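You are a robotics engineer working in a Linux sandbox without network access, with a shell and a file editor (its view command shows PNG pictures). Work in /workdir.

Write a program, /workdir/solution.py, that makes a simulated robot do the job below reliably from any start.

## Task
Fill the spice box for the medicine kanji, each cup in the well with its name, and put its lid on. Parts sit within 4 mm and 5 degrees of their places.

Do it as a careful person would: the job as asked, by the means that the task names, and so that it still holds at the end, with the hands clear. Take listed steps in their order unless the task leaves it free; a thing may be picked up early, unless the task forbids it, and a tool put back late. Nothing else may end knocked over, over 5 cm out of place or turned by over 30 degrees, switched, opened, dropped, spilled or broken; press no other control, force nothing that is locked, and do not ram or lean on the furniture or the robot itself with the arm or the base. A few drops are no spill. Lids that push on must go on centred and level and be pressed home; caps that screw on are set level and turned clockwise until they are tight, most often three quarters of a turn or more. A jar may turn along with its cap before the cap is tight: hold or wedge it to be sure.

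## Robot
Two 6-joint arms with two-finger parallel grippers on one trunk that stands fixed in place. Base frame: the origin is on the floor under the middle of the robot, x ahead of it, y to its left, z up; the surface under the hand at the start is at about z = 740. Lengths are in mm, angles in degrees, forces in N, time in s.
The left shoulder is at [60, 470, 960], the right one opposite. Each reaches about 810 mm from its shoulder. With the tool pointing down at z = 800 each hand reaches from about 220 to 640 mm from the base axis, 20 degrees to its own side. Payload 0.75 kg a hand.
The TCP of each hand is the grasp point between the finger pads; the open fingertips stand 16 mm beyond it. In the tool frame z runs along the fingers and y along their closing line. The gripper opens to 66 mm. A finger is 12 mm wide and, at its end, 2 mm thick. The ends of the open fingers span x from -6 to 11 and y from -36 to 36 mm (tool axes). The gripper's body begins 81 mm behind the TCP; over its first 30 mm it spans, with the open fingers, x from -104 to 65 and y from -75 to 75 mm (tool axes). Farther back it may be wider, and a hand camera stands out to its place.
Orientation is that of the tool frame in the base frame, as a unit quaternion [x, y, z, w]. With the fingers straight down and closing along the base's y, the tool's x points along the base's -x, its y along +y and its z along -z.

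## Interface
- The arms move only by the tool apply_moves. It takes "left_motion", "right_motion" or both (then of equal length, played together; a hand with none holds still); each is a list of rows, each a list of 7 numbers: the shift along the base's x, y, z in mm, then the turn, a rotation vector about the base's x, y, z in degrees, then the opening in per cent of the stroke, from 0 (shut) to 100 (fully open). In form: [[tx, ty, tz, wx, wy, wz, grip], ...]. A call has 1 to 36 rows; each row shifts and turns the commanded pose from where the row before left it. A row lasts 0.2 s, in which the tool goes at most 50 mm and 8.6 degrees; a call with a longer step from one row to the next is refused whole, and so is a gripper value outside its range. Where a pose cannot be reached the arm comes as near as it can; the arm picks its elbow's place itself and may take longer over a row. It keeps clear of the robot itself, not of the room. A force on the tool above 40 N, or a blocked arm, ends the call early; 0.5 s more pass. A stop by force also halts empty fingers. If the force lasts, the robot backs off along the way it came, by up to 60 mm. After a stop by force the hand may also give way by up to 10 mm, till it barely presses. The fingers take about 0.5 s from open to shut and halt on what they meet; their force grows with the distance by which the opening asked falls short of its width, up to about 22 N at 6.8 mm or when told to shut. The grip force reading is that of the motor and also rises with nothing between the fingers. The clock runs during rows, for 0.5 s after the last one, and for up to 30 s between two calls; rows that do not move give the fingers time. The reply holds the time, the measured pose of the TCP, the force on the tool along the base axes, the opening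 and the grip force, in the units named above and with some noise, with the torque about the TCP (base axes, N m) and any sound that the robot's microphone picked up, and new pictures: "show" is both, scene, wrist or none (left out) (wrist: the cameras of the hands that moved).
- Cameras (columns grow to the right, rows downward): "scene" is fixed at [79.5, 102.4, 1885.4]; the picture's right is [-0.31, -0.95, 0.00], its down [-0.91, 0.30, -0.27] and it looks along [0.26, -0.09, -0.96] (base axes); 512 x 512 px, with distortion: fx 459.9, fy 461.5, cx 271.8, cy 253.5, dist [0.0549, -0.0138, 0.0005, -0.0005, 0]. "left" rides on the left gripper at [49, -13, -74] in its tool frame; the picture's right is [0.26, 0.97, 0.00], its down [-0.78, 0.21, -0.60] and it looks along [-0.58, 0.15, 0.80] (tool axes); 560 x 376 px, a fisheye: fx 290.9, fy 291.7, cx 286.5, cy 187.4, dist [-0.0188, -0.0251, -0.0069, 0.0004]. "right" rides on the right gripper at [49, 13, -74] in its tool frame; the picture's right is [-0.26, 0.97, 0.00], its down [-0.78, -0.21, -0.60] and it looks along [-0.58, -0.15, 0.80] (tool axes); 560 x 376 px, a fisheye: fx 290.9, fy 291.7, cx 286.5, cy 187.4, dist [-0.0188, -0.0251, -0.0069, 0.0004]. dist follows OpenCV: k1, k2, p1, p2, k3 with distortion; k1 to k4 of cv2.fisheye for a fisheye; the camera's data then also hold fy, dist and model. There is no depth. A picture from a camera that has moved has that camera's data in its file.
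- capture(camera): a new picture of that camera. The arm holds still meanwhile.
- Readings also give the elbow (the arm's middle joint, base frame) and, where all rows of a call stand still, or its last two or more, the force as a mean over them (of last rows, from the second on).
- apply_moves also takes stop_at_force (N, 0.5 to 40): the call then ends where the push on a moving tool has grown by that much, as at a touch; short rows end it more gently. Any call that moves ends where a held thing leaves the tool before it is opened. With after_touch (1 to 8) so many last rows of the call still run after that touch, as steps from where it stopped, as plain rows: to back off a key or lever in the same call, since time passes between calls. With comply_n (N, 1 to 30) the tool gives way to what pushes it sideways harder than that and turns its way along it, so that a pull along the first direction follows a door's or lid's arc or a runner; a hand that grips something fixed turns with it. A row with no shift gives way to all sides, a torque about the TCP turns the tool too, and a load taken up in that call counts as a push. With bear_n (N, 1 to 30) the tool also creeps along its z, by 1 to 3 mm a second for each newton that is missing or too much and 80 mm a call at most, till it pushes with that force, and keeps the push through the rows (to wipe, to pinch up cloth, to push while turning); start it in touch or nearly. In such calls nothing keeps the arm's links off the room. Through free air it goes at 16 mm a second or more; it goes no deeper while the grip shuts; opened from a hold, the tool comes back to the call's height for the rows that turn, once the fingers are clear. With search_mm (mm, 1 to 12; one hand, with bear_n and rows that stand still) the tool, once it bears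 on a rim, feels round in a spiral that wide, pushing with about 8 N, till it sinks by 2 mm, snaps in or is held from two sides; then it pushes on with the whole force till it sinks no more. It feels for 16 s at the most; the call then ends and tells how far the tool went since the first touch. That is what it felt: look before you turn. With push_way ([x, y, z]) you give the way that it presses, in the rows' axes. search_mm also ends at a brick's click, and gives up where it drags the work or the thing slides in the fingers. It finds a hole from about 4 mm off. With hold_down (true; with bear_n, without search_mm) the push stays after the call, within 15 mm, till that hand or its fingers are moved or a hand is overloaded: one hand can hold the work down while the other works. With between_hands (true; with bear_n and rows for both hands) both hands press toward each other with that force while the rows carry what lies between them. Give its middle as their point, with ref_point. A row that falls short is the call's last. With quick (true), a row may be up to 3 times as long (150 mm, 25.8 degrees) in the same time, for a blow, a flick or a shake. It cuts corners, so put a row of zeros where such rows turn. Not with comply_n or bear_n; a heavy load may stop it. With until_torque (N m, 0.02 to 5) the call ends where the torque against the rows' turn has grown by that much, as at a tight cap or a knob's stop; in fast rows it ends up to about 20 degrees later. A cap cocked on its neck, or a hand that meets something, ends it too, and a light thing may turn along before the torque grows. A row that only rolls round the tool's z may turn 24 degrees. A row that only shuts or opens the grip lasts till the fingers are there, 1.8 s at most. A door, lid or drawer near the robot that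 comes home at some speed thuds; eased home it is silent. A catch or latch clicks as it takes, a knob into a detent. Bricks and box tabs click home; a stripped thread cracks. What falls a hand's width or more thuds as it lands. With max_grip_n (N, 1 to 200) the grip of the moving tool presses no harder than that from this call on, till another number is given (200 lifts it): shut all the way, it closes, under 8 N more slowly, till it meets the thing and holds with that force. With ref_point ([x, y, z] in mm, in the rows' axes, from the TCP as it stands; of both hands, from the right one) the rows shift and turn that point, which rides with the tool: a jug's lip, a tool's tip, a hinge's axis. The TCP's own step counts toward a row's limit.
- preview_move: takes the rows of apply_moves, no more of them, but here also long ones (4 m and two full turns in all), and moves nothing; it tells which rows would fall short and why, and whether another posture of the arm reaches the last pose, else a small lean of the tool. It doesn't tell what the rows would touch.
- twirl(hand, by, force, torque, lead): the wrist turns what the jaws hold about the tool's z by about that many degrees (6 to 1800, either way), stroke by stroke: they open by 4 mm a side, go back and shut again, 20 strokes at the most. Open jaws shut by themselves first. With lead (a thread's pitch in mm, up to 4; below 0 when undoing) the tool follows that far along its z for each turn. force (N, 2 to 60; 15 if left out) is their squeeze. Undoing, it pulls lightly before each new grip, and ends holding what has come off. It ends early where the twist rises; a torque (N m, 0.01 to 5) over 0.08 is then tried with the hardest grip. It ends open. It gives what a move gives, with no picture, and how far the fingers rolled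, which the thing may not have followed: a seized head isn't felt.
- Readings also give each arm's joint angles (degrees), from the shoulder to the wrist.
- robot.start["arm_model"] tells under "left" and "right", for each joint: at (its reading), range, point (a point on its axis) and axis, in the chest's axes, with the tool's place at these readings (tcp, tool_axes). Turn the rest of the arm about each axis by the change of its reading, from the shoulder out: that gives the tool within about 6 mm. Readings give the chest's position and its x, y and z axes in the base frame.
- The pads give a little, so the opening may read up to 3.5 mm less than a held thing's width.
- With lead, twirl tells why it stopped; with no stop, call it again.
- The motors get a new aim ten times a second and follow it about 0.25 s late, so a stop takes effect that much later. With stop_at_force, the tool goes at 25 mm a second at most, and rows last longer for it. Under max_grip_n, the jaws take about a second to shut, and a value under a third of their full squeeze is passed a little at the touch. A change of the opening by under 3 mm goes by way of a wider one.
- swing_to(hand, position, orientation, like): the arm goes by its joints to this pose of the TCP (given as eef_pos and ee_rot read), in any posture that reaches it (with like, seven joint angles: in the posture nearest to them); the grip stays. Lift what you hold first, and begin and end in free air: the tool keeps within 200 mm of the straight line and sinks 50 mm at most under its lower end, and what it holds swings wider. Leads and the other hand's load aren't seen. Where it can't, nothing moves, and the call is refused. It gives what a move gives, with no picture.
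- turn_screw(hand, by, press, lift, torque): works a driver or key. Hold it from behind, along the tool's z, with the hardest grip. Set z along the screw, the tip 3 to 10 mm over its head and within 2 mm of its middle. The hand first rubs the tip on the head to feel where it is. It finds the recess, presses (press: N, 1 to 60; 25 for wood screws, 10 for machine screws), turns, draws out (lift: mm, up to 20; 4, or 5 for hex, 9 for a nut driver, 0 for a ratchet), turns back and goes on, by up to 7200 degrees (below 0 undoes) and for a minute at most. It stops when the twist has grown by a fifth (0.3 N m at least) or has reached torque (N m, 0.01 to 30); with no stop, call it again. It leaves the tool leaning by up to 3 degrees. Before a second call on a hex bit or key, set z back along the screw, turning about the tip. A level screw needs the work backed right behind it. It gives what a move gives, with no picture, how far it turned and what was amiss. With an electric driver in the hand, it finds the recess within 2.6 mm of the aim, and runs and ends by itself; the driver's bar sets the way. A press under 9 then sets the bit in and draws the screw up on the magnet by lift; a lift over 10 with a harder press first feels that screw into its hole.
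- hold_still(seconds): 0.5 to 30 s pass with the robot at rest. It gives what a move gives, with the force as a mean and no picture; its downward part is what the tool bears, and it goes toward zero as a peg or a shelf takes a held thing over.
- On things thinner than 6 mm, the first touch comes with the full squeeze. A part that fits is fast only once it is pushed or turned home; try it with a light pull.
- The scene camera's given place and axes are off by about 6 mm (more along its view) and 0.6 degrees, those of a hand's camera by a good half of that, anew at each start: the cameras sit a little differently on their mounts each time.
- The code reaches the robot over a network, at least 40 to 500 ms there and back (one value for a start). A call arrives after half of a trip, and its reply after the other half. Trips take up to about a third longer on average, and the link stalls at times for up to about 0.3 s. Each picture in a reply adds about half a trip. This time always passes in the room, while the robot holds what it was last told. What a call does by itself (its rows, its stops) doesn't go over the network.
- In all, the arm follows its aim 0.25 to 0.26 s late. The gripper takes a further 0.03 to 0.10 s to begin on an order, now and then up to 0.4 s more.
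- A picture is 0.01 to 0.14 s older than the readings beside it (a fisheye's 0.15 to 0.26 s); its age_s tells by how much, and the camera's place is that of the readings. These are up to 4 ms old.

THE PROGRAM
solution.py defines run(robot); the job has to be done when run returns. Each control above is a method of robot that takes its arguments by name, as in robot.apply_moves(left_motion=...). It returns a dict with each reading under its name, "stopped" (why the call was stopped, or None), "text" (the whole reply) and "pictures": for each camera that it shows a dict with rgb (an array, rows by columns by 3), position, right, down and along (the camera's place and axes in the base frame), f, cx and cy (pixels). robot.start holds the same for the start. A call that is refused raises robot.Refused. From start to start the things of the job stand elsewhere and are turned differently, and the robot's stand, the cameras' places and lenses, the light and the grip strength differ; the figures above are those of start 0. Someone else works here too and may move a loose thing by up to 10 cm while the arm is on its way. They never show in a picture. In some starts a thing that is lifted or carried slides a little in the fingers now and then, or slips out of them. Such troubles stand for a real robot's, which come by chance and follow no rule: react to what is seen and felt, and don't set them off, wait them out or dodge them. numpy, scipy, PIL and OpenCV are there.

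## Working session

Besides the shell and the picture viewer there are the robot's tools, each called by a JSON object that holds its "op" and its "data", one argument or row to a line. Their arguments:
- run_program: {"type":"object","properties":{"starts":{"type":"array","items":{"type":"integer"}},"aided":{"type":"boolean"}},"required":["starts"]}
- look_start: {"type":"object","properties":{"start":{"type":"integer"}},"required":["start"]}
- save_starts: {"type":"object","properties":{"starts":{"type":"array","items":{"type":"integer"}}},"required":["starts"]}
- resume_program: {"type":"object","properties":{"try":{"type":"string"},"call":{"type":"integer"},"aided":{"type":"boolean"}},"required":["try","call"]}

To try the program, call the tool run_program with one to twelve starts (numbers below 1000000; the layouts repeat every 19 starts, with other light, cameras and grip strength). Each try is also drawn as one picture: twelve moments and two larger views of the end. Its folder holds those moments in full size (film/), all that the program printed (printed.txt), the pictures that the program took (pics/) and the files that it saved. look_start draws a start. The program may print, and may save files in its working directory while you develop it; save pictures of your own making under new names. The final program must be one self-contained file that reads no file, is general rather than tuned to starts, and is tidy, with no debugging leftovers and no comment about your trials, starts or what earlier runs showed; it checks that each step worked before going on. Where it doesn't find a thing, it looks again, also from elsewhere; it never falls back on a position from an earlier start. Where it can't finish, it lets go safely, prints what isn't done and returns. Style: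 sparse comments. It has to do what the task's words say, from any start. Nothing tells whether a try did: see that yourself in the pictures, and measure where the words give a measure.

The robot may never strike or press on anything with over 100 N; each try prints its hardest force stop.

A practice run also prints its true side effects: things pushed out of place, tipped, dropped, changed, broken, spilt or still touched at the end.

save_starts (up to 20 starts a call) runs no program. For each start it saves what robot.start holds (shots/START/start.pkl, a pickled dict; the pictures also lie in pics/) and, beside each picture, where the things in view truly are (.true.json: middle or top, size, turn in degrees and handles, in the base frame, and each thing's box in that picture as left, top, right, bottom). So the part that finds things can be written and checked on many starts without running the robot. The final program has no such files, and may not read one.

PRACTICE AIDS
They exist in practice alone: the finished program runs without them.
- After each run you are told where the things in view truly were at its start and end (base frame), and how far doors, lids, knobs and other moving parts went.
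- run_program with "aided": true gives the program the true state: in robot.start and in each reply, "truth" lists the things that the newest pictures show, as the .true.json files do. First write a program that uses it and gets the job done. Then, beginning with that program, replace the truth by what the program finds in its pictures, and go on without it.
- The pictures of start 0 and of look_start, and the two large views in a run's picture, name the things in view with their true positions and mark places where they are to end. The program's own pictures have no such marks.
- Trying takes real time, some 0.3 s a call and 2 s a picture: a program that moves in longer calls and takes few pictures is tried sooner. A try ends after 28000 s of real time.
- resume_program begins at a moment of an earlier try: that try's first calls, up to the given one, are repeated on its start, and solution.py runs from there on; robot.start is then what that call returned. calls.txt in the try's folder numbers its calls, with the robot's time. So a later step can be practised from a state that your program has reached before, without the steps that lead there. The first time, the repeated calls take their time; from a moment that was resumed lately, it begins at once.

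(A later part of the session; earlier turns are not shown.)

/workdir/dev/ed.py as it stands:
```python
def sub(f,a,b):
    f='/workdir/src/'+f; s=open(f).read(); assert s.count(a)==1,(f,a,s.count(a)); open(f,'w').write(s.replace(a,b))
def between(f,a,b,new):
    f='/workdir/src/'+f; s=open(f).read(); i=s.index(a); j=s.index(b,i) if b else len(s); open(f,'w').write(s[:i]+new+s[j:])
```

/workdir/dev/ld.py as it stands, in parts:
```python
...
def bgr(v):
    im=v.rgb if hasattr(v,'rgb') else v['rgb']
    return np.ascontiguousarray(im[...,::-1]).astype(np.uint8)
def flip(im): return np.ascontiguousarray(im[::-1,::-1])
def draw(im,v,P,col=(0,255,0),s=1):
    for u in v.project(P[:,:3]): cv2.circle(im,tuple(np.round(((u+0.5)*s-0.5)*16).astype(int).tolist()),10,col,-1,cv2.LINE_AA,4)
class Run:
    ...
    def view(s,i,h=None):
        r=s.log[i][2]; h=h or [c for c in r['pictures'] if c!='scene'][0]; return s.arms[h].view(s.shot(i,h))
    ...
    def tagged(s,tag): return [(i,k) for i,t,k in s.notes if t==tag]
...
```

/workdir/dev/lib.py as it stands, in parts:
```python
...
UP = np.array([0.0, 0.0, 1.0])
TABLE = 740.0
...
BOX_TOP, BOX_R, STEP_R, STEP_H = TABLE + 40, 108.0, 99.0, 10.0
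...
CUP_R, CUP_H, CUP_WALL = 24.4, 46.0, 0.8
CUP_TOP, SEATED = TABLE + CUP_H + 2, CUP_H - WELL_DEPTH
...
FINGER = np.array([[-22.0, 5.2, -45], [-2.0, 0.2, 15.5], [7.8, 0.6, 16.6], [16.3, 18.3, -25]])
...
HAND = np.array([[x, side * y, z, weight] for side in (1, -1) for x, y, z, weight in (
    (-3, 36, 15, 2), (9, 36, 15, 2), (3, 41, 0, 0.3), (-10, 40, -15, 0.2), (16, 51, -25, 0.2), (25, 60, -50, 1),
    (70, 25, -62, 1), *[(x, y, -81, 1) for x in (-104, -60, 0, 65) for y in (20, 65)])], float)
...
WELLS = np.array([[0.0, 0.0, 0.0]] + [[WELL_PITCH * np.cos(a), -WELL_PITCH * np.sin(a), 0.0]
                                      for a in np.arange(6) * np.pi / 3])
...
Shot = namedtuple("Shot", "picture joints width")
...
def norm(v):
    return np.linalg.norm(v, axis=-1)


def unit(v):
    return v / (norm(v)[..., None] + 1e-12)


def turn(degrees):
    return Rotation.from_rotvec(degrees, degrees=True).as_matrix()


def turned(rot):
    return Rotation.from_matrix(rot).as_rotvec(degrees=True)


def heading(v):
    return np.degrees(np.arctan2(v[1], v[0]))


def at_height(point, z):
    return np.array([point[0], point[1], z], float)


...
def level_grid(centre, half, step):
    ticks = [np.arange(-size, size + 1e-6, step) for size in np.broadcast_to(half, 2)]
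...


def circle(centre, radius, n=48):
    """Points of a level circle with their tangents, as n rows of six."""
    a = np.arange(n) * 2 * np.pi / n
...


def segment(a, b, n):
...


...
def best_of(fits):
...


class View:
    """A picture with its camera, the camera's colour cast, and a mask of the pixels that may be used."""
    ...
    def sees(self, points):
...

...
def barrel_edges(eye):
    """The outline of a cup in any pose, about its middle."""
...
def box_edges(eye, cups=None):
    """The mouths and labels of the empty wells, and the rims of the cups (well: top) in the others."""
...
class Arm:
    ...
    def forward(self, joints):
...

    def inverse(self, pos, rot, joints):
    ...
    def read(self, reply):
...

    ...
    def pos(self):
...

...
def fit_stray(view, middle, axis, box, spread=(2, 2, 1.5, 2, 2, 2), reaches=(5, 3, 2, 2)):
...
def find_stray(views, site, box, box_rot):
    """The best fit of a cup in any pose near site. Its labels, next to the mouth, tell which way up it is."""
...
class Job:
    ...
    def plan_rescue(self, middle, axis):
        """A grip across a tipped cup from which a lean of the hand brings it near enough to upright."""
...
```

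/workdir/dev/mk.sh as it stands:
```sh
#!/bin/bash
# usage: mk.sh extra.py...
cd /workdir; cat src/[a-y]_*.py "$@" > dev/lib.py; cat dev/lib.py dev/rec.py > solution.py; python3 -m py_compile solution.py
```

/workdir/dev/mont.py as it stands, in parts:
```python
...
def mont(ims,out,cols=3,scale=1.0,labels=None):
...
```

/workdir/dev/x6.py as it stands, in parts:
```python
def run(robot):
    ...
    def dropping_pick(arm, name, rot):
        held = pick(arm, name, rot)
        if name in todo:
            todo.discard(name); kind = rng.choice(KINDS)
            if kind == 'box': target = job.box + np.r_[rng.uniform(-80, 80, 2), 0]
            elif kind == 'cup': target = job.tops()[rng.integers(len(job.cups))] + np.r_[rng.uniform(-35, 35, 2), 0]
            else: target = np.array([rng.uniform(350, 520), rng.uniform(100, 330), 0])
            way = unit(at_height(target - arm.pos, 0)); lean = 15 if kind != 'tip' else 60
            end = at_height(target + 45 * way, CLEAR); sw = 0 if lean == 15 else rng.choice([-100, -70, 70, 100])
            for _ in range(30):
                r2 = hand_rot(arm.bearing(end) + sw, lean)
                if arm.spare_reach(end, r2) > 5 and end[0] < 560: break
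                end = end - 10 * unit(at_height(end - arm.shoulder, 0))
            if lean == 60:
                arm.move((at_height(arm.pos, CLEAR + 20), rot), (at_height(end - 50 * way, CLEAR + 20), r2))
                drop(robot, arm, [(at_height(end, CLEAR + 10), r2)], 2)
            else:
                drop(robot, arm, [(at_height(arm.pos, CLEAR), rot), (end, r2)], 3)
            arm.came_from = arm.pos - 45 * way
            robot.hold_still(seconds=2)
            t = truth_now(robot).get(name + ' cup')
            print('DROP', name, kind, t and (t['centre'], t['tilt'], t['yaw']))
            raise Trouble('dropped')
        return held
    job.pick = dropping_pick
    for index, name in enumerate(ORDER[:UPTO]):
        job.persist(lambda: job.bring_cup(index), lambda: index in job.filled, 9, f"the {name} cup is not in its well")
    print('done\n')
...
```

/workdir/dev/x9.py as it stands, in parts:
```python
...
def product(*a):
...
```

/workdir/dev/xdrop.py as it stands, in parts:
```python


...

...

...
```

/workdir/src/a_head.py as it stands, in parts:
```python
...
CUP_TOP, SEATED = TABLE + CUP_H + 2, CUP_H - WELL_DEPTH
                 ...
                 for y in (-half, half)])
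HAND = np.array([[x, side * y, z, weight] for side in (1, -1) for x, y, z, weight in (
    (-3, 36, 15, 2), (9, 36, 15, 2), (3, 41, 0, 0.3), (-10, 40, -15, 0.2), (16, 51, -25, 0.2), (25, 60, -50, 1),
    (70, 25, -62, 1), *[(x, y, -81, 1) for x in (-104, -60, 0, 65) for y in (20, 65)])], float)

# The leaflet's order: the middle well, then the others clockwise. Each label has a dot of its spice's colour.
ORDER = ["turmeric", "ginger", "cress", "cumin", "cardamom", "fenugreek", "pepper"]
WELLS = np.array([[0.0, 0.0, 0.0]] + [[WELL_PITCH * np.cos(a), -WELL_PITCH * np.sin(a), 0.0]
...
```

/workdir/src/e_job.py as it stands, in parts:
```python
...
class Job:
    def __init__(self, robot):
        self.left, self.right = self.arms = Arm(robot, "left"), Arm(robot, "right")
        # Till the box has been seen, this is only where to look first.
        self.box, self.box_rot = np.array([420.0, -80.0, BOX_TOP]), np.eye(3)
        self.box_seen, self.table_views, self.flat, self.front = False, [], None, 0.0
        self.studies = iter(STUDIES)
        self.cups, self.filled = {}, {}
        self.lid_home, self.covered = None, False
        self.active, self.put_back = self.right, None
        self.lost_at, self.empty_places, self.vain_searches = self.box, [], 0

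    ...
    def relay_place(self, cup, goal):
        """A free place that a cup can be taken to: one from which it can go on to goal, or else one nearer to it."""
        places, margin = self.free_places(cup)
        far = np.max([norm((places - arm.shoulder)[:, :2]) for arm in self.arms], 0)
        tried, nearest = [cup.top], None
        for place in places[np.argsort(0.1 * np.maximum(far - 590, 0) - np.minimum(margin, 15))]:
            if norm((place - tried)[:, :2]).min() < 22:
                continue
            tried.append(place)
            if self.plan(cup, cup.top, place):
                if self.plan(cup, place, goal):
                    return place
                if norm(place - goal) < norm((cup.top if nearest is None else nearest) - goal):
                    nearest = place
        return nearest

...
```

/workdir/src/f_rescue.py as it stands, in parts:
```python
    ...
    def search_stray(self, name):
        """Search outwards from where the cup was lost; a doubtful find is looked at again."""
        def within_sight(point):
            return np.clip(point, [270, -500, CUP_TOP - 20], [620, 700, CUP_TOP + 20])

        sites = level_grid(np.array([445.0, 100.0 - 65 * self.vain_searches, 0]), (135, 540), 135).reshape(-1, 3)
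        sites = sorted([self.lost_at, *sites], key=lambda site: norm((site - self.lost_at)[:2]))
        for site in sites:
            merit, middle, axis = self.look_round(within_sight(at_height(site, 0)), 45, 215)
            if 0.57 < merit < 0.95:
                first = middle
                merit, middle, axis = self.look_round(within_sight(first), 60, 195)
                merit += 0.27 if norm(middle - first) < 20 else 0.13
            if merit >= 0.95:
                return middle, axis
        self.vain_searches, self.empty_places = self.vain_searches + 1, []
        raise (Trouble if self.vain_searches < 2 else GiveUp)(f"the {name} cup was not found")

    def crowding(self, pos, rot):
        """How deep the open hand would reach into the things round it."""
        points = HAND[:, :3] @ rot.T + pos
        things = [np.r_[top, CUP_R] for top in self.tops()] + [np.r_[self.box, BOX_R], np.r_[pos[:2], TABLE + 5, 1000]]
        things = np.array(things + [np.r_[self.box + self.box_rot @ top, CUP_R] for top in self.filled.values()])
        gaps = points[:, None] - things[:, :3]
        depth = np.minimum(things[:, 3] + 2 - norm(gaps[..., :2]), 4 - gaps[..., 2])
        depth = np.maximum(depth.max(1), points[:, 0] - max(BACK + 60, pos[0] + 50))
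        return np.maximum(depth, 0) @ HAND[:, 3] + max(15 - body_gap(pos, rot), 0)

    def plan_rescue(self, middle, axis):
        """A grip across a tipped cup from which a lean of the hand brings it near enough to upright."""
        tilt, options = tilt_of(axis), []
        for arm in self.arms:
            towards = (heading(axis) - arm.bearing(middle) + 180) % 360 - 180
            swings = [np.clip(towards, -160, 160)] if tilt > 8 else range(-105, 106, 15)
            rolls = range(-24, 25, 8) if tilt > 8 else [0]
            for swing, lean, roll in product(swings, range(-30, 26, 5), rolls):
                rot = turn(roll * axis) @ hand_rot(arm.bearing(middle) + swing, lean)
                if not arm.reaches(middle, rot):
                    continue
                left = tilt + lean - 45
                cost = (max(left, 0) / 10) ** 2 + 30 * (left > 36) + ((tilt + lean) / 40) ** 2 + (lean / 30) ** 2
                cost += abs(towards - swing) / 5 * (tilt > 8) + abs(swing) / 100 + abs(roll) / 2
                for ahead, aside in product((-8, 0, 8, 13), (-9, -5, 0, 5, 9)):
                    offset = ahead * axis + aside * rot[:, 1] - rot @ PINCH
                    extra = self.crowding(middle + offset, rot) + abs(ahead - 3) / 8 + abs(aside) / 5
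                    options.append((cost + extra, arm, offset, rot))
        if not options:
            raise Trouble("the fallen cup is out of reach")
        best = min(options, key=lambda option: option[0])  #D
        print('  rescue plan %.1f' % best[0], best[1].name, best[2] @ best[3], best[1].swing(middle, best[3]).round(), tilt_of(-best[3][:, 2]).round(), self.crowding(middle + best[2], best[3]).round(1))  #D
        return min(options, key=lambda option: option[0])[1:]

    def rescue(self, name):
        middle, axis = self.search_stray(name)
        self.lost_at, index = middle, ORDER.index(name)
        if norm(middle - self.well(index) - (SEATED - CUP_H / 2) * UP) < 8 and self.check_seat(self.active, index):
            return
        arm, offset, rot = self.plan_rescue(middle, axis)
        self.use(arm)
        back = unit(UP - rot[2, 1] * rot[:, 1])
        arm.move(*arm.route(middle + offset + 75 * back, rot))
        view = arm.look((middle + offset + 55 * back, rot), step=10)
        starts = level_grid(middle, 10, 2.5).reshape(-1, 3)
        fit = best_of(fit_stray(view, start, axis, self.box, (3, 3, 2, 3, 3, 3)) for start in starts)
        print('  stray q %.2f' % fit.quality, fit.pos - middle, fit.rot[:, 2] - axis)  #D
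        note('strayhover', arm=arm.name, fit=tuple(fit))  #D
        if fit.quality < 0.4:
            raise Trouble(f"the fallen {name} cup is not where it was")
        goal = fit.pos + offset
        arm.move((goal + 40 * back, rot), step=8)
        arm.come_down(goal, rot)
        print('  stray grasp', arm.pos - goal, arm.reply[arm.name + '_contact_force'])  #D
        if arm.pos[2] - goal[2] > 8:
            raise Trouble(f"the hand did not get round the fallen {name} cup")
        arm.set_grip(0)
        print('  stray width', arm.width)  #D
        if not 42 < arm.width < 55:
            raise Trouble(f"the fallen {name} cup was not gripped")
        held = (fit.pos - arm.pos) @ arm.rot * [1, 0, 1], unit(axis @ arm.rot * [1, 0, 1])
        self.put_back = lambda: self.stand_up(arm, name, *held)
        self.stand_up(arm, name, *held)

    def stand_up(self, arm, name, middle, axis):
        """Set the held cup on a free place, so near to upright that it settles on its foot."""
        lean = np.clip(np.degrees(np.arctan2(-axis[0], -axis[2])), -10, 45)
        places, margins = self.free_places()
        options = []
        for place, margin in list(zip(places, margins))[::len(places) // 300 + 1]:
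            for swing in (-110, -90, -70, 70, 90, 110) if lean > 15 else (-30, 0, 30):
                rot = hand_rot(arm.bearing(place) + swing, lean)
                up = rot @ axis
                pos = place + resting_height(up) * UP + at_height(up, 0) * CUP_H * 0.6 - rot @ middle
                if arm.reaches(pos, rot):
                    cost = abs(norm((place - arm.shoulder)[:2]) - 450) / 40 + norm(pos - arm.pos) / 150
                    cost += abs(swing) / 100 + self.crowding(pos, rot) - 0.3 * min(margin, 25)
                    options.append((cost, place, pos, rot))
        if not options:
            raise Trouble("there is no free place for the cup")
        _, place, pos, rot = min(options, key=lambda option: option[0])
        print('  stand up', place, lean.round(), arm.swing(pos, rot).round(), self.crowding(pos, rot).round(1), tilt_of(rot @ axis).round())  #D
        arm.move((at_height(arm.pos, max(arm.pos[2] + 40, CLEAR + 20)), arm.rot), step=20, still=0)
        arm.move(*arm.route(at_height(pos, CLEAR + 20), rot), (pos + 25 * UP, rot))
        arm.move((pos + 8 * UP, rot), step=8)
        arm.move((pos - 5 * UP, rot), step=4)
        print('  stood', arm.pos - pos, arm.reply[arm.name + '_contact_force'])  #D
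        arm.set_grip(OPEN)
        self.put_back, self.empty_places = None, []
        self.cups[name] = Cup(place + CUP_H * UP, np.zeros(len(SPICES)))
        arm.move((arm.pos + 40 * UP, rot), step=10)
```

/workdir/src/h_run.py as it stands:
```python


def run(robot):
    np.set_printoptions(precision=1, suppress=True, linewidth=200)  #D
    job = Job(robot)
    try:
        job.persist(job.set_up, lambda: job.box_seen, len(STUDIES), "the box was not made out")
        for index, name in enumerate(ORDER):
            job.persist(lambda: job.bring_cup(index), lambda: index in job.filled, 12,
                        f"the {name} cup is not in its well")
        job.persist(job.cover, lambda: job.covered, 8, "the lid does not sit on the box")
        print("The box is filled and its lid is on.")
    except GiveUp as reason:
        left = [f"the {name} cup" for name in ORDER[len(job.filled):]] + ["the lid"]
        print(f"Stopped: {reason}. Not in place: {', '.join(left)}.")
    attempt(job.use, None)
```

```bash
cd /workdir; cat > dev/u84.py <<'E'
from ld import *
import json
R=Run('runs/045_start122'); job=Job(types.SimpleNamespace(start=R.log[0][2])); job.left,job.right=job.arms=R.arms['left'],R.arms['right']
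k=R.cal['right']; job.box,job.box_rot=k['box'],turn(UP*k['yaw']); job.filled={i:WELLS[i]+SEATED*UP for i in range(5)}
print(job.box,k['yaw'],k['offsets'],k['mount_shift'])
a=job.right
def load(n):
    j=json.load(open(f'runs/044_start122/pics/{n}_right.json')); pic=dict(j,rgb=cv2.imread(f'runs/044_start122/pics/{n}_right.png')[...,::-1])
    v0=View(R.log[0][2]['pictures']['right']); a.read(R.log[0][2]); p0,r0=a.forward(a.joints)[:2]; v=View(pic)
    rot=v.rot@v0.rot.T@r0; pos=v.pos-rot@((v0.pos-p0)@r0)
    jj=a.joints.copy()
    for u in np.linspace(0.1,1,10): jj=a.inverse(p0+u*(pos-p0),turn(u*turned(rot@r0.T))@r0,jj)
    return a.view(Shot(pic,jj,66)),a.forward(jj+a.offsets)[:2]
V=[load(n)[0] for n in(457,458,459)]
m,mid,ax=find_stray(V,np.array([340,-70,770.]),job.box,job.box_rot); print(m,mid,ax,heading(ax))
arm,off,rot=job.plan_rescue(mid,ax); print(arm.name,off,rot[:,1],rot[:,2])
v,(p,r)=load(462); print('hover',p,r[:,1],r[:,2])
pts=HAND[:,:3]@rot.T+mid+off
for h,q in zip(HAND,pts):
    if q[2]<830: print(h,q,'box r %.1f'%norm((q-job.box)[:2]),'cups',min(norm((q-job.box-job.box_rot@t)[:2]) for t in job.filled.values()).round(1))
starts = level_grid(mid, 10, 2.5).reshape(-1, 3)
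fit = best_of(fit_stray(v, s, ax, job.box, (3, 3, 2, 3, 3, 3)) for s in starts); print(fit.quality,fit.pos)
bf=v.fit(lambda eye: box_edges(eye, job.filled),job.box,job.box_rot,[3,3,2.5,.5,.5,.7],(10,7,5,3,2,2),60); print(bf.quality,bf.pos)
im=cv2.resize(bgr(v),None,fx=2,fy=2); draw(im,v,barrel_edges((v.pos-fit.pos)@fit.rot)[:,:3]@fit.rot.T+fit.pos,s=2)
draw(im,v,circle(job.box,STEP_R,200),(255,0,0),2); draw(im,v,circle(job.box-10*UP,BOX_R,200),(255,0,0),2)
for w in (1,-1):
    F=(FINGER+[0,33,0])*[1,w,1]
    for i in range(3): draw(im,v,segment(F[i],F[i+1],30)[:,:3]@rot.T+fit.pos+off,(0,255,255),2)
cv2.imwrite('v/a.png',flip(im))
E
python3 dev/u84.py
```

```text
[ 425.83 -172.02  780.  ] -147.4149270694128 [ 1.21  0.35 -0.1  -1.66  0.75  1.18] [-1.    0.53  3.46]
0.9524763620362904 [332.36 -63.16 761.22] [ 0.98 -0.21  0.02] -12.264833309586951
  rescue plan 7.5 right [ 4.36  0.   -4.89] -68.0 30.0 0.3
right [-1.3   0.28  6.42] [0.21 0.98 0.  ] [-0.49  0.11 -0.87]
hover [329.94 -63.19 821.11] [ 0.21  0.98 -0.01] [-0.49  0.1  -0.86]
[-3. 36. 15.  2.] [333.91 -26.66 753.15] box r 172.0 cups 117.9
[ 9. 36. 15.  2.] [323.76 -24.45 759.15] box r 179.4 cups 123.5
[ 3.  41.   0.   0.3] [337.23 -22.26 769.14] box r 174.0 cups 118.4
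[-10.   40.  -15.    0.2] [355.34 -27.22 775.63] box r 161.0 cups 102.2
[ 16.   51.  -25.    0.2] [340.56 -12.75 797.29] box r 180.7 cups 122.9
[ 25.  60. -50.   1.] [347.07  -4.96 823.44] box r 184.7 cups 124.7
[-104.   20.  -81.    1.] [462.89 -71.07 785.79] box r 107.5 cups 52.0
[-104.   65.  -81.    1.] [472.45 -27.1  785.79] box r 152.2 cups 91.6
[-60.  20. -81.   1.] [425.65 -62.97 807.79] box r 109.1 cups 41.2
[-60.  65. -81.   1.] [435.21 -19.   807.79] box r 153.3 cups 86.0
[ -3. -36.  15.   2.] [318.62 -97.01 753.15] box r 130.8 cups 64.1
[  9. -36.  15.   2.] [308.46 -94.8  759.15] box r 140.5 cups 73.2
[  3.  -41.    0.    0.3] [ 319.81 -102.39  769.14] box r 126.8 cups 59.6
[-10.  -40.  -15.    0.2] [ 338.35 -105.4   775.63] box r 110.0 cups 44.5
[ 16.  -51.  -25.    0.2] [ 318.9  -112.42  797.29] box r 122.4 cups 54.5
[ 25. -60. -50.   1.] [ 321.58 -122.22  823.44] box r 115.5 cups 47.6
[-104.  -20.  -81.    1.] [ 454.39 -110.16  785.79] box r 68.1 cups 32.2
[-104.  -65.  -81.    1.] [ 444.83 -154.13  785.79] box r 26.1 cups 26.1
[-60. -20. -81.   1.] [ 417.16 -102.06  807.79] box r 70.5 cups 6.0
[-60. -65. -81.   1.] [ 407.6  -146.03  807.79] box r 31.7 cups 31.7
0.71221817 [332.6  -64.58 761.05]
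0.36928928 [ 425.   -173.49  778.12]
```

View /workdir/v/a.png

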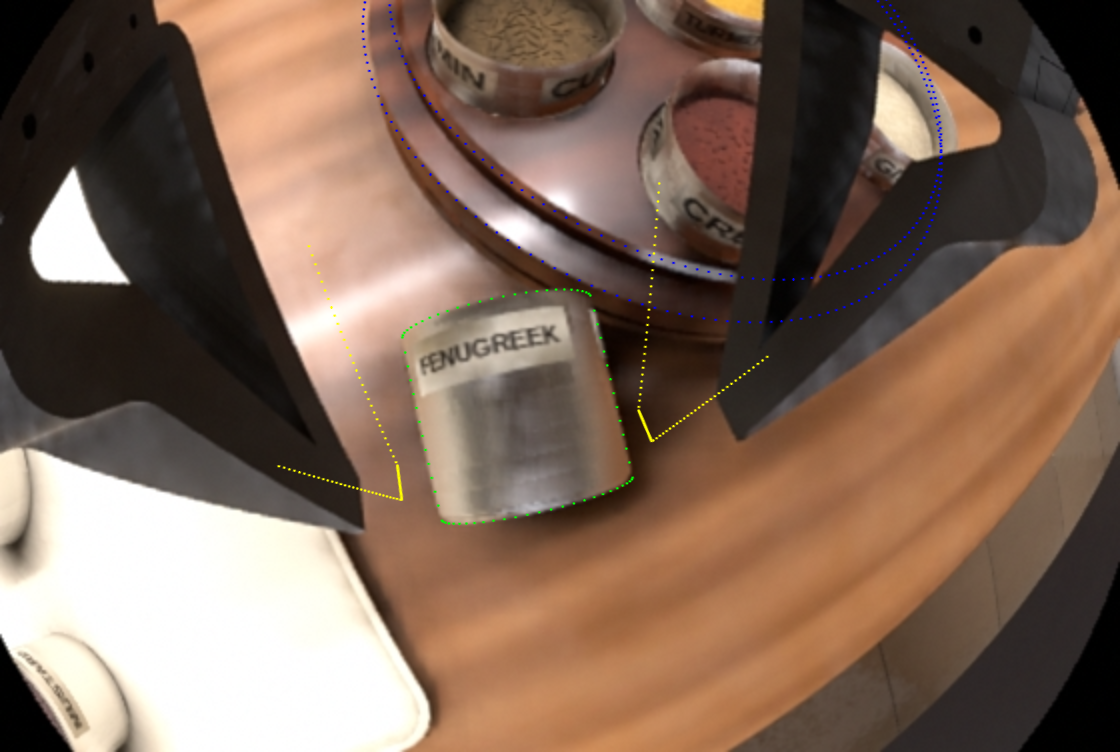

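```bash
cd /workdir; cat > dev/u85.py <<'E'
from ld import *
R=Run('runs/045_start122'); near=R.tagged('near'); ims=[]
c=np.array([[207-6.,-133+4,764]])
for i,k in near[:9]:
    v=R.view(i,k['arm']); im=bgr(v); draw(im,v,circle(c[0],35,24)); print(i,v.sees(c),v.pos)
    if i in [x[0] for x in near[:3]+near[6:9]]: ims.append(flip(im))
mont(ims,'v/a.png',3)
E
python3 dev/u85.py
```

```text
201 [False] [ 201.6  -109.84  930.92]
202 [False] [ 306.62 -116.46  971.64]
203 [ True] [ 355.95 -209.13  933.72]
204 [False] [185.91 -70.12 934.56]
205 [False] [285.12 -74.24 972.6 ]
206 [ True] [ 345.72 -163.23  933.9 ]
207 [False] [ 183.64 -177.6   940.26]
208 [ True] [ 277.07 -206.8   972.07]
209 [False] [ 322.68 -299.71  935.68]
```

View /workdir/v/a.png

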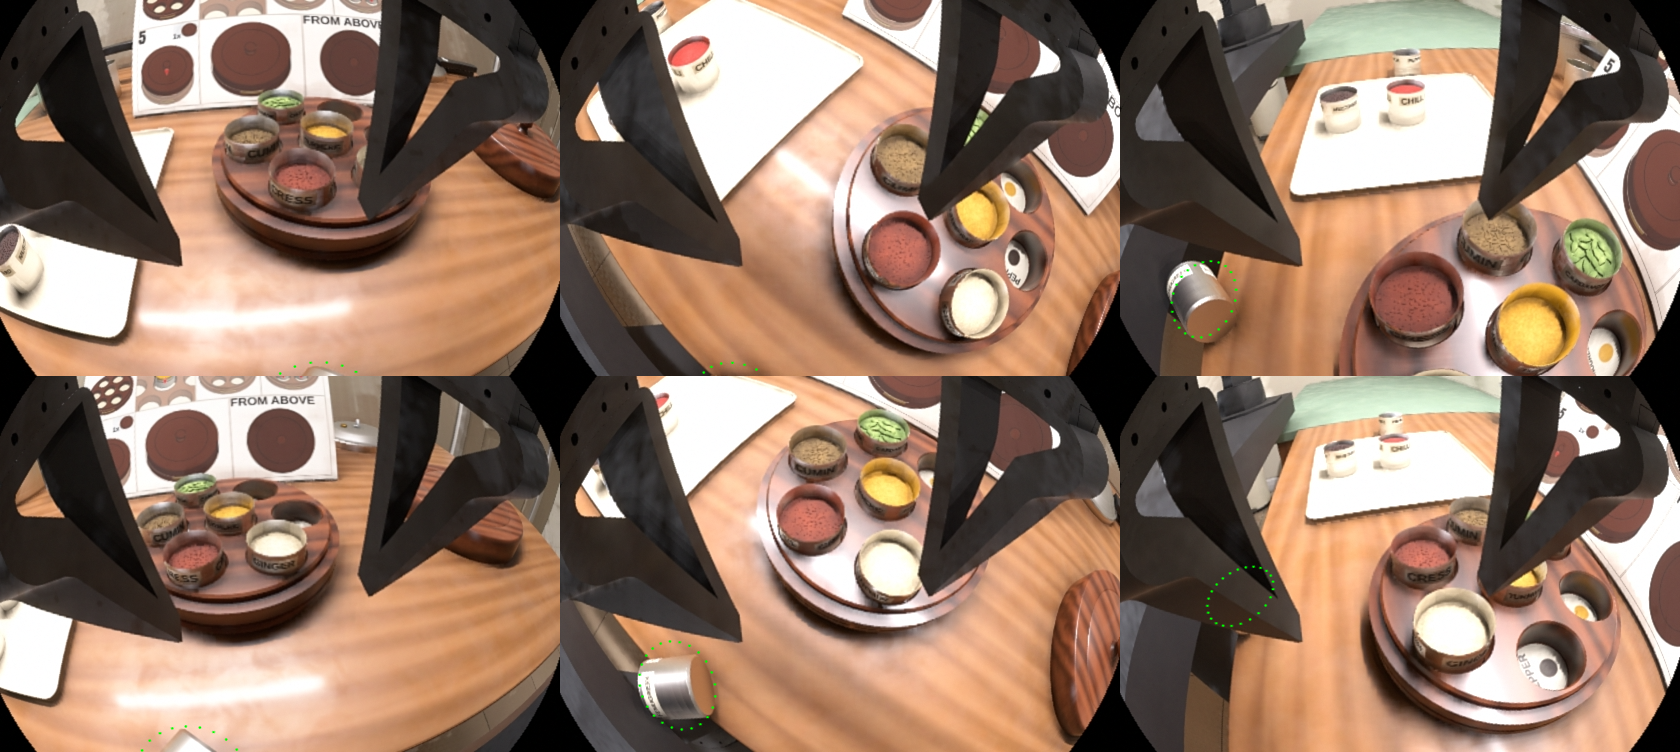

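```bash
cd /workdir; cat > dev/e1.py <<'E'
from ed import *
between('a_head.py','HAND = np.array(','\n# The leaflet','''HAND = np.array([[x, side * y, z, weight] for side in (1, -1) for x, y, z, weight in (
    (-3, 36, 15, 4), (9, 36, 15, 4), (3, 41, 0, 0.6), (-10, 40, -15, 0.6), (16, 51, -25, 0.6), (-22, 42, -45, 2),
    (25, 60, -50, 2), (70, 25, -62, 2), *product(range(-104, 66, 13), range(8, 76, 16), [-81], [2]))], float)
''')
sub('f_rescue.py','return np.maximum(depth, 0) @ HAND[:, 3] + max(','return max((depth * HAND[:, 3]).max(), 0) + max(')
sub('f_rescue.py','''np.clip(point, [270, -500, CUP_TOP - 20]''','''np.clip(point, [250, -500, CUP_TOP - 20]''')
sub('f_rescue.py','''level_grid(np.array([445.0, 100.0 - 65 * self.vain_searches, 0]), (135, 540), 135).reshape(-1, 3)''',
 '''level_grid(np.array([425.0, 100.0 - 75 * self.vain_searches, 0]), (150, 525), 150).reshape(-1, 3)''')
sub('f_rescue.py','''abs(swing) / 100 + abs(roll) / 2
''','''abs(swing) / 100 + abs(roll) / 2
                cost += sum(max(15 - norm(turned(rot @ tried.T)), 0) for place, tried in self.missed_grips
                            if norm(place - middle) < 20)
''')
sub('f_rescue.py','''        if arm.pos[2] - goal[2] > 8:
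''','''        if arm.pos[2] - goal[2] > 8:
            self.missed_grips.append((middle, rot))
''')
sub('e_job.py','''self.lost_at, self.empty_places, self.vain_searches = self.box, [], 0''','''self.lost_at, self.empty_places, self.missed_grips, self.vain_searches = self.box, [], [], 0''')
sub('e_job.py','''        tried, nearest = [cup.top], None
        for place in places[np.argsort(0.1 * np.maximum(far - 590, 0) - np.minimum(margin, 15))]:
''','''        near_edge = np.maximum(self.front + 110 - places[:, 0], 0)
        tried, nearest = [cup.top], None
        for place in places[np.argsort(0.1 * np.maximum(far - 590, 0) + 0.08 * near_edge - np.minimum(margin, 15))]:
''')
sub('h_run.py','index in job.filled, 12,','index in job.filled, 16,')
E
python3 dev/e1.py; bash dev/mk.sh; python3 dev/u84.py 2>&1 | sed -n 2,4p; cat dev/u71.py; cat dev/u72.py | head -30
```

```text
0.9524763620362904 [332.36 -63.16 761.22] [ 0.98 -0.21  0.02] -12.264833309586951
Traceback (most recent call last):
  File "/workdir/dev/u84.py", line 16, in <module>
import sys,pickle,copy,time,numpy as np
sys.path.insert(0,'/workdir/dev')
from lib import *; import lib; lib.note=lambda *a,**k:None
from multiprocessing import Pool
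def legs(job,cup,goal):
    out=[]
    for _ in range(5):
        p=job.plan(cup,cup.top,goal)
        if p: return out+['%s%d'%(p[0].name[0],round(tilt_of(-p[1][:,2])))]
        place=job.relay_place(cup,goal)
        if place is None: return out+['NONE']
        p=job.plan(cup,cup.top,place); out.append('%s%d(%d,%d)'%(p[0].name[0],round(tilt_of(-p[1][:,2])),*place[:2])); cup.top=place+CUP_H*UP
    return out+['LOOP']
def one(x):
    d,job=x; s=[]; worst=0
    for i,name in enumerate(ORDER):
        if name not in job.cups: s.append('?'); continue
        t=time.process_time(); s.append('>'.join(legs(job,job.cups[name],job.well(i)))); worst=max(worst,time.process_time()-t); job.cups.pop(name); job.filled[i]=WELLS[i]+SEATED*UP
    return int(d.split('start')[1])%19,' '.join(s),round(worst,1)
if __name__=='__main__':
    with Pool(4) as p:
        seen=set()
        for r in sorted(p.map(one,pickle.load(open('dev/jobs.pkl','rb')))):
            if r[0] not in seen or 'NONE' in r[1] or 'LOOP' in r[1] or '?' in r[1]: print(*r)
            seen.add(r[0])
from u71 import *
XS,YS=range(720,220,-40),range(660,-260,-40)
def grid(x):
    d,job=x; M=np.zeros((len(XS),len(YS),3)); cup=job.cups['turmeric']; worst=0
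    for i,x in enumerate(XS):
        for j,y in enumerate(YS):
            p=np.array([x,y,CUP_TOP])
            if norm((p-job.box)[:2])<135 or min(norm(p-t) for t in job.tops(cup))<50: continue
            for w in (1+(i+j)%6,):
                cup.top=p; t=time.process_time(); l=legs(job,cup,job.well(w)); worst=max(worst,time.process_time()-t); M[i,j]+=[1,l[-1] in('NONE','LOOP'),len(l)>2]
    return M,worst
if __name__=='__main__':
    jobs={int(d.split('start')[1])%19:(d,j) for d,j in pickle.load(open('dev/jobs.pkl','rb'))}
    with Pool(4) as p: res=p.map(grid,list(jobs.values()))
    M=sum(r[0] for r in res); print('worst s',max(r[1] for r in res),'3-leg',M[...,2].sum())
    print('   ',' '.join('%4d'%y for y in YS))
    for x,row in zip(XS,M): print(x,' '.join('%4s'%(int(c[1]) or '.') for c in row))
```

```bash
cd /workdir; python3 dev/u84.py 2>&1 | tail -4; grep -n "def plan_rescue" -A30 src/f_rescue.py
```

```text
  File "/workdir/dev/lib.py", line 1355, in plan_rescue
    print('  rescue plan %.1f' % best[0], best[1].name, best[2] @ best[3], best[1].swing(middle, best[3]).round(), tilt_of(-best[3][:, 2]).round(), self.crowding(middle + best[2], best[3]).round(1))  #D
                                                                                                                                                    ^^^^^^^^^^^^^^^^^^^^^^^^^^^^^^^^^^^^^^^^^^^^^^
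AttributeError: 'int' object has no attribute 'round'
52:    def plan_rescue(self, middle, axis):
53-        """A grip across a tipped cup from which a lean of the hand brings it near enough to upright."""
54-        tilt, options = tilt_of(axis), []
55-        for arm in self.arms:
56-            towards = (heading(axis) - arm.bearing(middle) + 180) % 360 - 180
57-            swings = [np.clip(towards, -160, 160)] if tilt > 8 else range(-105, 106, 15)
58-            rolls = range(-24, 25, 8) if tilt > 8 else [0]
59-            for swing, lean, roll in product(swings, range(-30, 26, 5), rolls):
60-                rot = turn(roll * axis) @ hand_rot(arm.bearing(middle) + swing, lean)
61-                if not arm.reaches(middle, rot):
62-                    continue
63-                left = tilt + lean - 45
64-                cost = (max(left, 0) / 10) ** 2 + 30 * (left > 36) + ((tilt + lean) / 40) ** 2 + (lean / 30) ** 2
65-                cost += abs(towards - swing) / 5 * (tilt > 8) + abs(swing) / 100 + abs(roll) / 2
66-                cost += sum(max(15 - norm(turned(rot @ tried.T)), 0) for place, tried in self.missed_grips
67-                            if norm(place - middle) < 20)
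68-                for ahead, aside in product((-8, 0, 8, 13), (-9, -5, 0, 5, 9)):
69-                    offset = ahead * axis + aside * rot[:, 1] - rot @ PINCH
70-                    extra = self.crowding(middle + offset, rot) + abs(ahead - 3) / 8 + abs(aside) / 5
71-                    options.append((cost + extra, arm, offset, rot))
72-        if not options:
73-            raise Trouble("the fallen cup is out of reach")
74-        best = min(options, key=lambda option: option[0])  #D
75-        print('  rescue plan %.1f' % best[0], best[1].name, best[2] @ best[3], best[1].swing(middle, best[3]).round(), tilt_of(-best[3][:, 2]).round(), self.crowding(middle + best[2], best[3]).round(1))  #D
76-        return min(options, key=lambda option: option[0])[1:]
77-
78-    def rescue(self, name):
79-        middle, axis = self.search_stray(name)
80-        self.lost_at, index = middle, ORDER.index(name)
81-        if norm(middle - self.well(index) - (SEATED - CUP_H / 2) * UP) < 8 and self.check_seat(self.active, index):
82-            return
```

```bash
cd /workdir; sed -i 's/self.crowding(middle + best\[2\], best\[3\]).round(1)/round(float(self.crowding(middle + best[2], best[3])), 1)/; s/self.crowding(pos, rot).round(1)/round(float(self.crowding(pos, rot)), 1)/' src/f_rescue.py; bash dev/mk.sh; python3 dev/u84.py 2>&1 | sed -n 3,4p
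cat > dev/u86.py <<'E'
from u71 import *
import io,contextlib
def one(x):
    d,job=x; job.missed_grips=[]; job.filled={i:WELLS[i]+SEATED*UP for i in range(6)}; job.cups={k:v for k,v in job.cups.items() if k in('chilli','mustard')}; out=[]
    for way in range(60,301,40):
        row=[]
        for ax in range(0,360,45):
            axis=turn(UP*(way+ax))[:,0]; o=turn(UP*way)[:,0]
            r=BOX_R+abs(axis@o)*CUP_H/2+np.sqrt(1-min((axis@o)**2,1))*CUP_R+1; mid=at_height(job.box+r*o,TABLE+CUP_R)
            try:
                with contextlib.redirect_stdout(io.StringIO()): arm,off,rot=job.plan_rescue(mid,axis)
                a=unit(axis@rot*[1,0,1]); lean=np.degrees(np.arctan2(-a[0],-a[2])); row.append('%2d/%2d'%(job.crowding(mid+off,rot),max(lean-45,0)))
            except Trouble: row.append(' none')
        out.append('%3d: '%way+' '.join(row))
    return d,job.box,out
if __name__=='__main__':
    jobs={int(d.split('start')[1])%19:(d,j) for d,j in pickle.load(open('dev/jobs.pkl','rb'))}
    with Pool(2) as p:
        for d,b,o in p.map(one,[jobs[8],jobs[17]]): print(d,b); print('\n'.join(o))
E
time python3 dev/u86.py
```

```text
  rescue plan 10.8 right [ 4.7  9.  -5.5] -68.0 25.0 0.0
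right [0.03 9.2  6.97] [0.21 0.98 0.  ] [-0.41  0.09 -0.91]
runs/032_start65 [ 426.25772508 -171.36089509  780.        ]
 60:  9/25  0/15  8/15  0/25  0/25  4/20 22/35  0/55
100:  0/15  0/15 14/15  0/25  0/25  0/25  5/20  0/15
140:  0/15  0/15  7/30  0/25  0/25  1/20  8/15  0/15
180:  0/20  0/35  5/20  3/15  0/25  0/25  8/15  0/15
220:  7/35  0/35  8/15  0/15  0/25  0/25  8/15  0/35
260:  0/15  0/15  8/15  0/25  0/25  1/20  5/20  0/35
300:  0/30 30/35 22/35  4/20  0/25  0/25  7/30  0/15
runs/038_start112 [480.25555695  -9.21788968 780.        ]
 60: 55/35  0/20  6/15  0/25  0/30  6/50 12/70 15/70
100:  0/20  0/25  8/15  1/20  0/25  0/30 14/20  0/15
140:  0/25  0/15  8/15  0/25  0/25  0/15  8/15  0/25
180:  0/15  0/15  8/15  0/25  0/25  3/15  8/15  0/15
220:  0/25  0/25  8/15  1/20  0/25  0/25  8/15  0/15
260:  0/20  0/15 14/15  0/25  0/25  1/20  8/15  0/25
300: 55/35 15/70 12/70 30/35  3/25  0/25  9/15  0/15
real	0m19.863s
user	0m38.211s
sys	0m0.099s
```

```bash
cd /workdir; sed -i 's|abs(ahead - 3) / 8 + abs(aside) / 5|abs(ahead - 3) / 8 + (aside / 4.5) ** 2|' src/f_rescue.py
sed -e "s|if kind == 'box': target = job.box + np.r_\[rng.uniform(-80, 80, 2), 0\]|if kind == 'box': target = job.box + turn(UP * rng.uniform(80, 150))[:, 0] * rng.uniform(85, 125)|" -e 's/SEED, DROPS, KINDS, UPTO = .*/SEED, DROPS, KINDS, UPTO = 1, ORDER[2:], ["box"], 7/' -e 's/job.filled, 9,/job.filled, 16,/' -e "s|        if name in todo:|        if name in todo and arm.name == 'right':|" dev/x6.py > dev/x14.py; bash dev/mk.sh dev/xdrop.py dev/x14.py; python3 dev/u84.py 2>&1 | sed -n 3,4p; python3 dev/u71.py | cut -c1-200 | head -24
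```

```text
  rescue plan 11.3 right [ 4.97  0.   -6.14] -68.0 20.0 0.0
right [-2.51  0.55  7.47] [0.21 0.98 0.  ] [-0.33  0.07 -0.94]
0 r18 l12(400,-21)>r12 l12(400,-21)>r12 l12(400,-21)>r12 l12(400,-21)>r12 l12(400,-21)>r12 l4(400,-21)>r12 0.1
1 l24 r18 l12(310,27)>r12 l12(310,27)>r12 l21 l12 l12 0.1
2 l24 l12(355,66)>r12 l12(355,66)>r12 l12 l12 l18 l12(355,66)>r12 0.1
3 l8(307,63)>r12 l18 l12 l12 l12(307,63)>r12 l12(307,63)>r12 l12(307,63)>r12 0.1
4 l15 l4(283,54)>l12 l12(283,54)>r12 l12(283,54)>r12 l18 l12 l8 0.3
5 l21 l12(346,63)>r24 l12(346,63)>r12 l12(346,63)>r12 l18 l12 l12 0.1
6 l12 l12(292,75)>l15 l12(292,75)>r12 l8(292,75)>r12 l12 l12 l12 0.1
7 l12(337,-54)>r12 r12 l8(406,42)>r12 l12(406,42)>r12 l12(406,42)>r12 r24 l12(430,42)>r15 0.1
8 r12 r12 l12(388,51)>r12 l12(388,51)>r12 l12(388,51)>r12 l12(388,51)>r12 l12(388,51)>r12 0.1
9 l27 l8(316,24)>r12 l12(316,24)>r12 l12(316,24)>r12 l12(316,24)>r12 l12 l12 0.1
10 l27 l12(352,42)>r18 l12(352,42)>r12 l12(352,42)>r12 l12(352,42)>r12 l12 l4(352,42)>l18 0.1
11 l27 l12(346,48)>r18 l15(346,48)>r12 l8(346,48)>r12 l21 l12 l12 0.1
12 l12 l8 l15 l12 l12 l12 l12 0.0
13 r15 r12 l12(415,66)>r18 l12(415,66)>r18 l12(415,66)>r18 l18 l8(415,66)>r18 0.1
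14 l27 l12(346,45)>r18 l8(346,45)>r12 l12(346,45)>r12 l12(346,45)>r12 l12 l12 0.1
15 l12(448,66)>r24 r12 l24 l12(445,66)>r24 l12(445,66)>r24 l12(421,72)>r21 l12(421,72)>r21 0.1
16 r27 r18 l12(331,27)>r12 l12(331,27)>r12 l12(331,27)>r12 l12 l15 0.1
17 l18 l8(349,78)>l21 l21(352,-111)>r18 l21(352,-111)>r12 l15 l12 l12 0.2
18 l21 l12(358,75)>l24 l12(358,75)>r12 l12(358,75)>r12 l12(358,75)>r12 l12 l12 0.1
```

```bash
cd /workdir; for w in 0.0 0.05; do sed -i -E "s/\+ 0\.[0-9]+ \* near_edge/+ $w * near_edge/" src/e_job.py; bash dev/mk.sh; echo w=$w; python3 dev/u71.py | grep -E "^(0|5|6|7|8|13|15|17|18) " | cut -c1-130; done; bash dev/mk.sh dev/xdrop.py dev/x14.py
```

```text
w=0.0
0 r18 l12(286,-39)>r12 l12(289,-39)>r12 l12(289,-39)>r12 l12(289,-39)>r12 l12(292,-39)>r12 l4(292,-39)>r12 0.1
5 l21 l12(346,63)>r24 l12(346,63)>r12 l12(346,63)>r12 l18 l12 l12 0.1
6 l12 l12(289,72)>l15 l12(289,72)>r12 l8(289,72)>r12 l12 l12 l12 0.1
7 l12(322,-57)>r12 r12 l8(322,-57)>r12 l12(319,-57)>r12 l12(319,-57)>r12 r24 l12(319,-57)>r12 0.1
8 r12 r12 l12(304,-45)>r12 l12(304,-48)>r12 l12(334,51)>r12 l12(304,-48)>r12 l12(304,-48)>r12 0.1
13 r15 r12 l12(295,-27)>r12 l12(295,-27)>r12 l12(295,-30)>r12 l18 l8(295,-30)>r12 0.1
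15 l12(319,-18)>r12 r12 l24 l12(376,69)>r12 l12(376,69)>r12 l12(376,69)>r12 l12(376,69)>r12 0.1
17 l18 l8(349,78)>l21 l21(352,-111)>r18 l21(352,-111)>r12 l15 l12 l12 0.2
18 l21 l12(358,75)>l24 l12(358,75)>r12 l12(358,75)>r12 l12(358,75)>r12 l12 l12 0.1
w=0.05
0 r18 l12(400,-21)>r12 l12(400,-21)>r12 l12(400,-21)>r12 l12(400,-21)>r12 l12(400,-21)>r12 l4(400,-21)>r12 0.1
5 l21 l12(346,63)>r24 l12(346,63)>r12 l12(346,63)>r12 l18 l12 l12 0.1
6 l12 l12(289,72)>l15 l12(289,72)>r12 l8(289,72)>r12 l12 l12 l12 0.1
7 l12(337,-54)>r12 r12 l8(406,42)>r12 l12(406,42)>r12 l12(406,42)>r12 r24 l12(409,42)>r12 0.1
8 r12 r12 l12(349,51)>r12 l12(349,51)>r12 l12(349,51)>r12 l12(349,51)>r12 l12(349,51)>r12 0.1
13 r15 r12 l12(394,66)>r15 l12(394,66)>r15 l12(394,66)>r15 l18 l8(394,66)>r15 0.1
15 l12(448,66)>r24 r12 l24 l12(445,66)>r24 l12(445,66)>r24 l12(391,72)>r15 l12(391,72)>r15 0.1
17 l18 l8(349,78)>l21 l21(352,-111)>r18 l21(352,-111)>r12 l15 l12 l12 0.2
18 l21 l12(358,75)>l24 l12(358,75)>r12 l12(358,75)>r12 l12(358,75)>r12 l12 l12 0.1
```

```bash
cd /workdir; cat > dev/e1.py <<'E'
from ed import *
between('e_job.py','        far = np.max([norm((places - arm.shoulder)','            if norm((place - tried)','''        far = np.max([norm((places - arm.shoulder)[:, :2]) for arm in self.arms], 0)
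        stretch, near_edge = np.maximum(far - 590, 0), np.maximum(self.front + 110 - places[:, 0], 0)
        tried, nearest = [cup.top], None
        for place in places[np.argsort((stretch / 22) ** 2 + 0.05 * near_edge - np.minimum(margin, 15))]:
''')
E
python3 dev/e1.py; bash dev/mk.sh;  python3 dev/u71.py | cut -c1-130 | grep -E "^(0|5|6|7|8|13|15|17|18) |NONE|LOOP"; bash dev/mk.sh dev/xdrop.py dev/x14.py
```

```text
0 r18 l12(400,-21)>r12 l12(400,-21)>r12 l12(400,-21)>r12 l12(400,-21)>r12 l12(400,-21)>r12 l4(400,-21)>r12 0.1
5 l21 l12(346,63)>r24 l12(346,63)>r12 l12(346,63)>r12 l18 l12 l12 0.1
6 l12 l12(292,75)>l15 l12(292,75)>r12 l8(292,75)>r12 l12 l12 l12 0.1
7 l12(343,-57)>r12 r12 l8(406,42)>r12 l12(406,42)>r12 l12(406,42)>r12 r24 l12(406,42)>r12 0.1
8 r12 r12 l12(364,54)>r12 l12(364,54)>r12 l12(364,54)>r12 l12(364,54)>r12 l12(364,54)>r12 0.1
13 r15 r12 l12(352,72)>r12 l12(352,72)>r12 l12(352,72)>r12 l18 l8(352,72)>r12 0.1
15 l12(448,66)>r24 r12 l24 l12(379,69)>r12 l12(379,69)>r12 l12(379,69)>r12 l12(379,69)>r12 0.1
17 l18 l8(349,78)>l21 l12(349,78)>r18 l21(349,78)>r12 l15 l12 l12 0.1
18 l21 l12(358,75)>l24 l12(358,75)>r12 l12(358,75)>r12 l12(358,75)>r12 l12 l12 0.1
```

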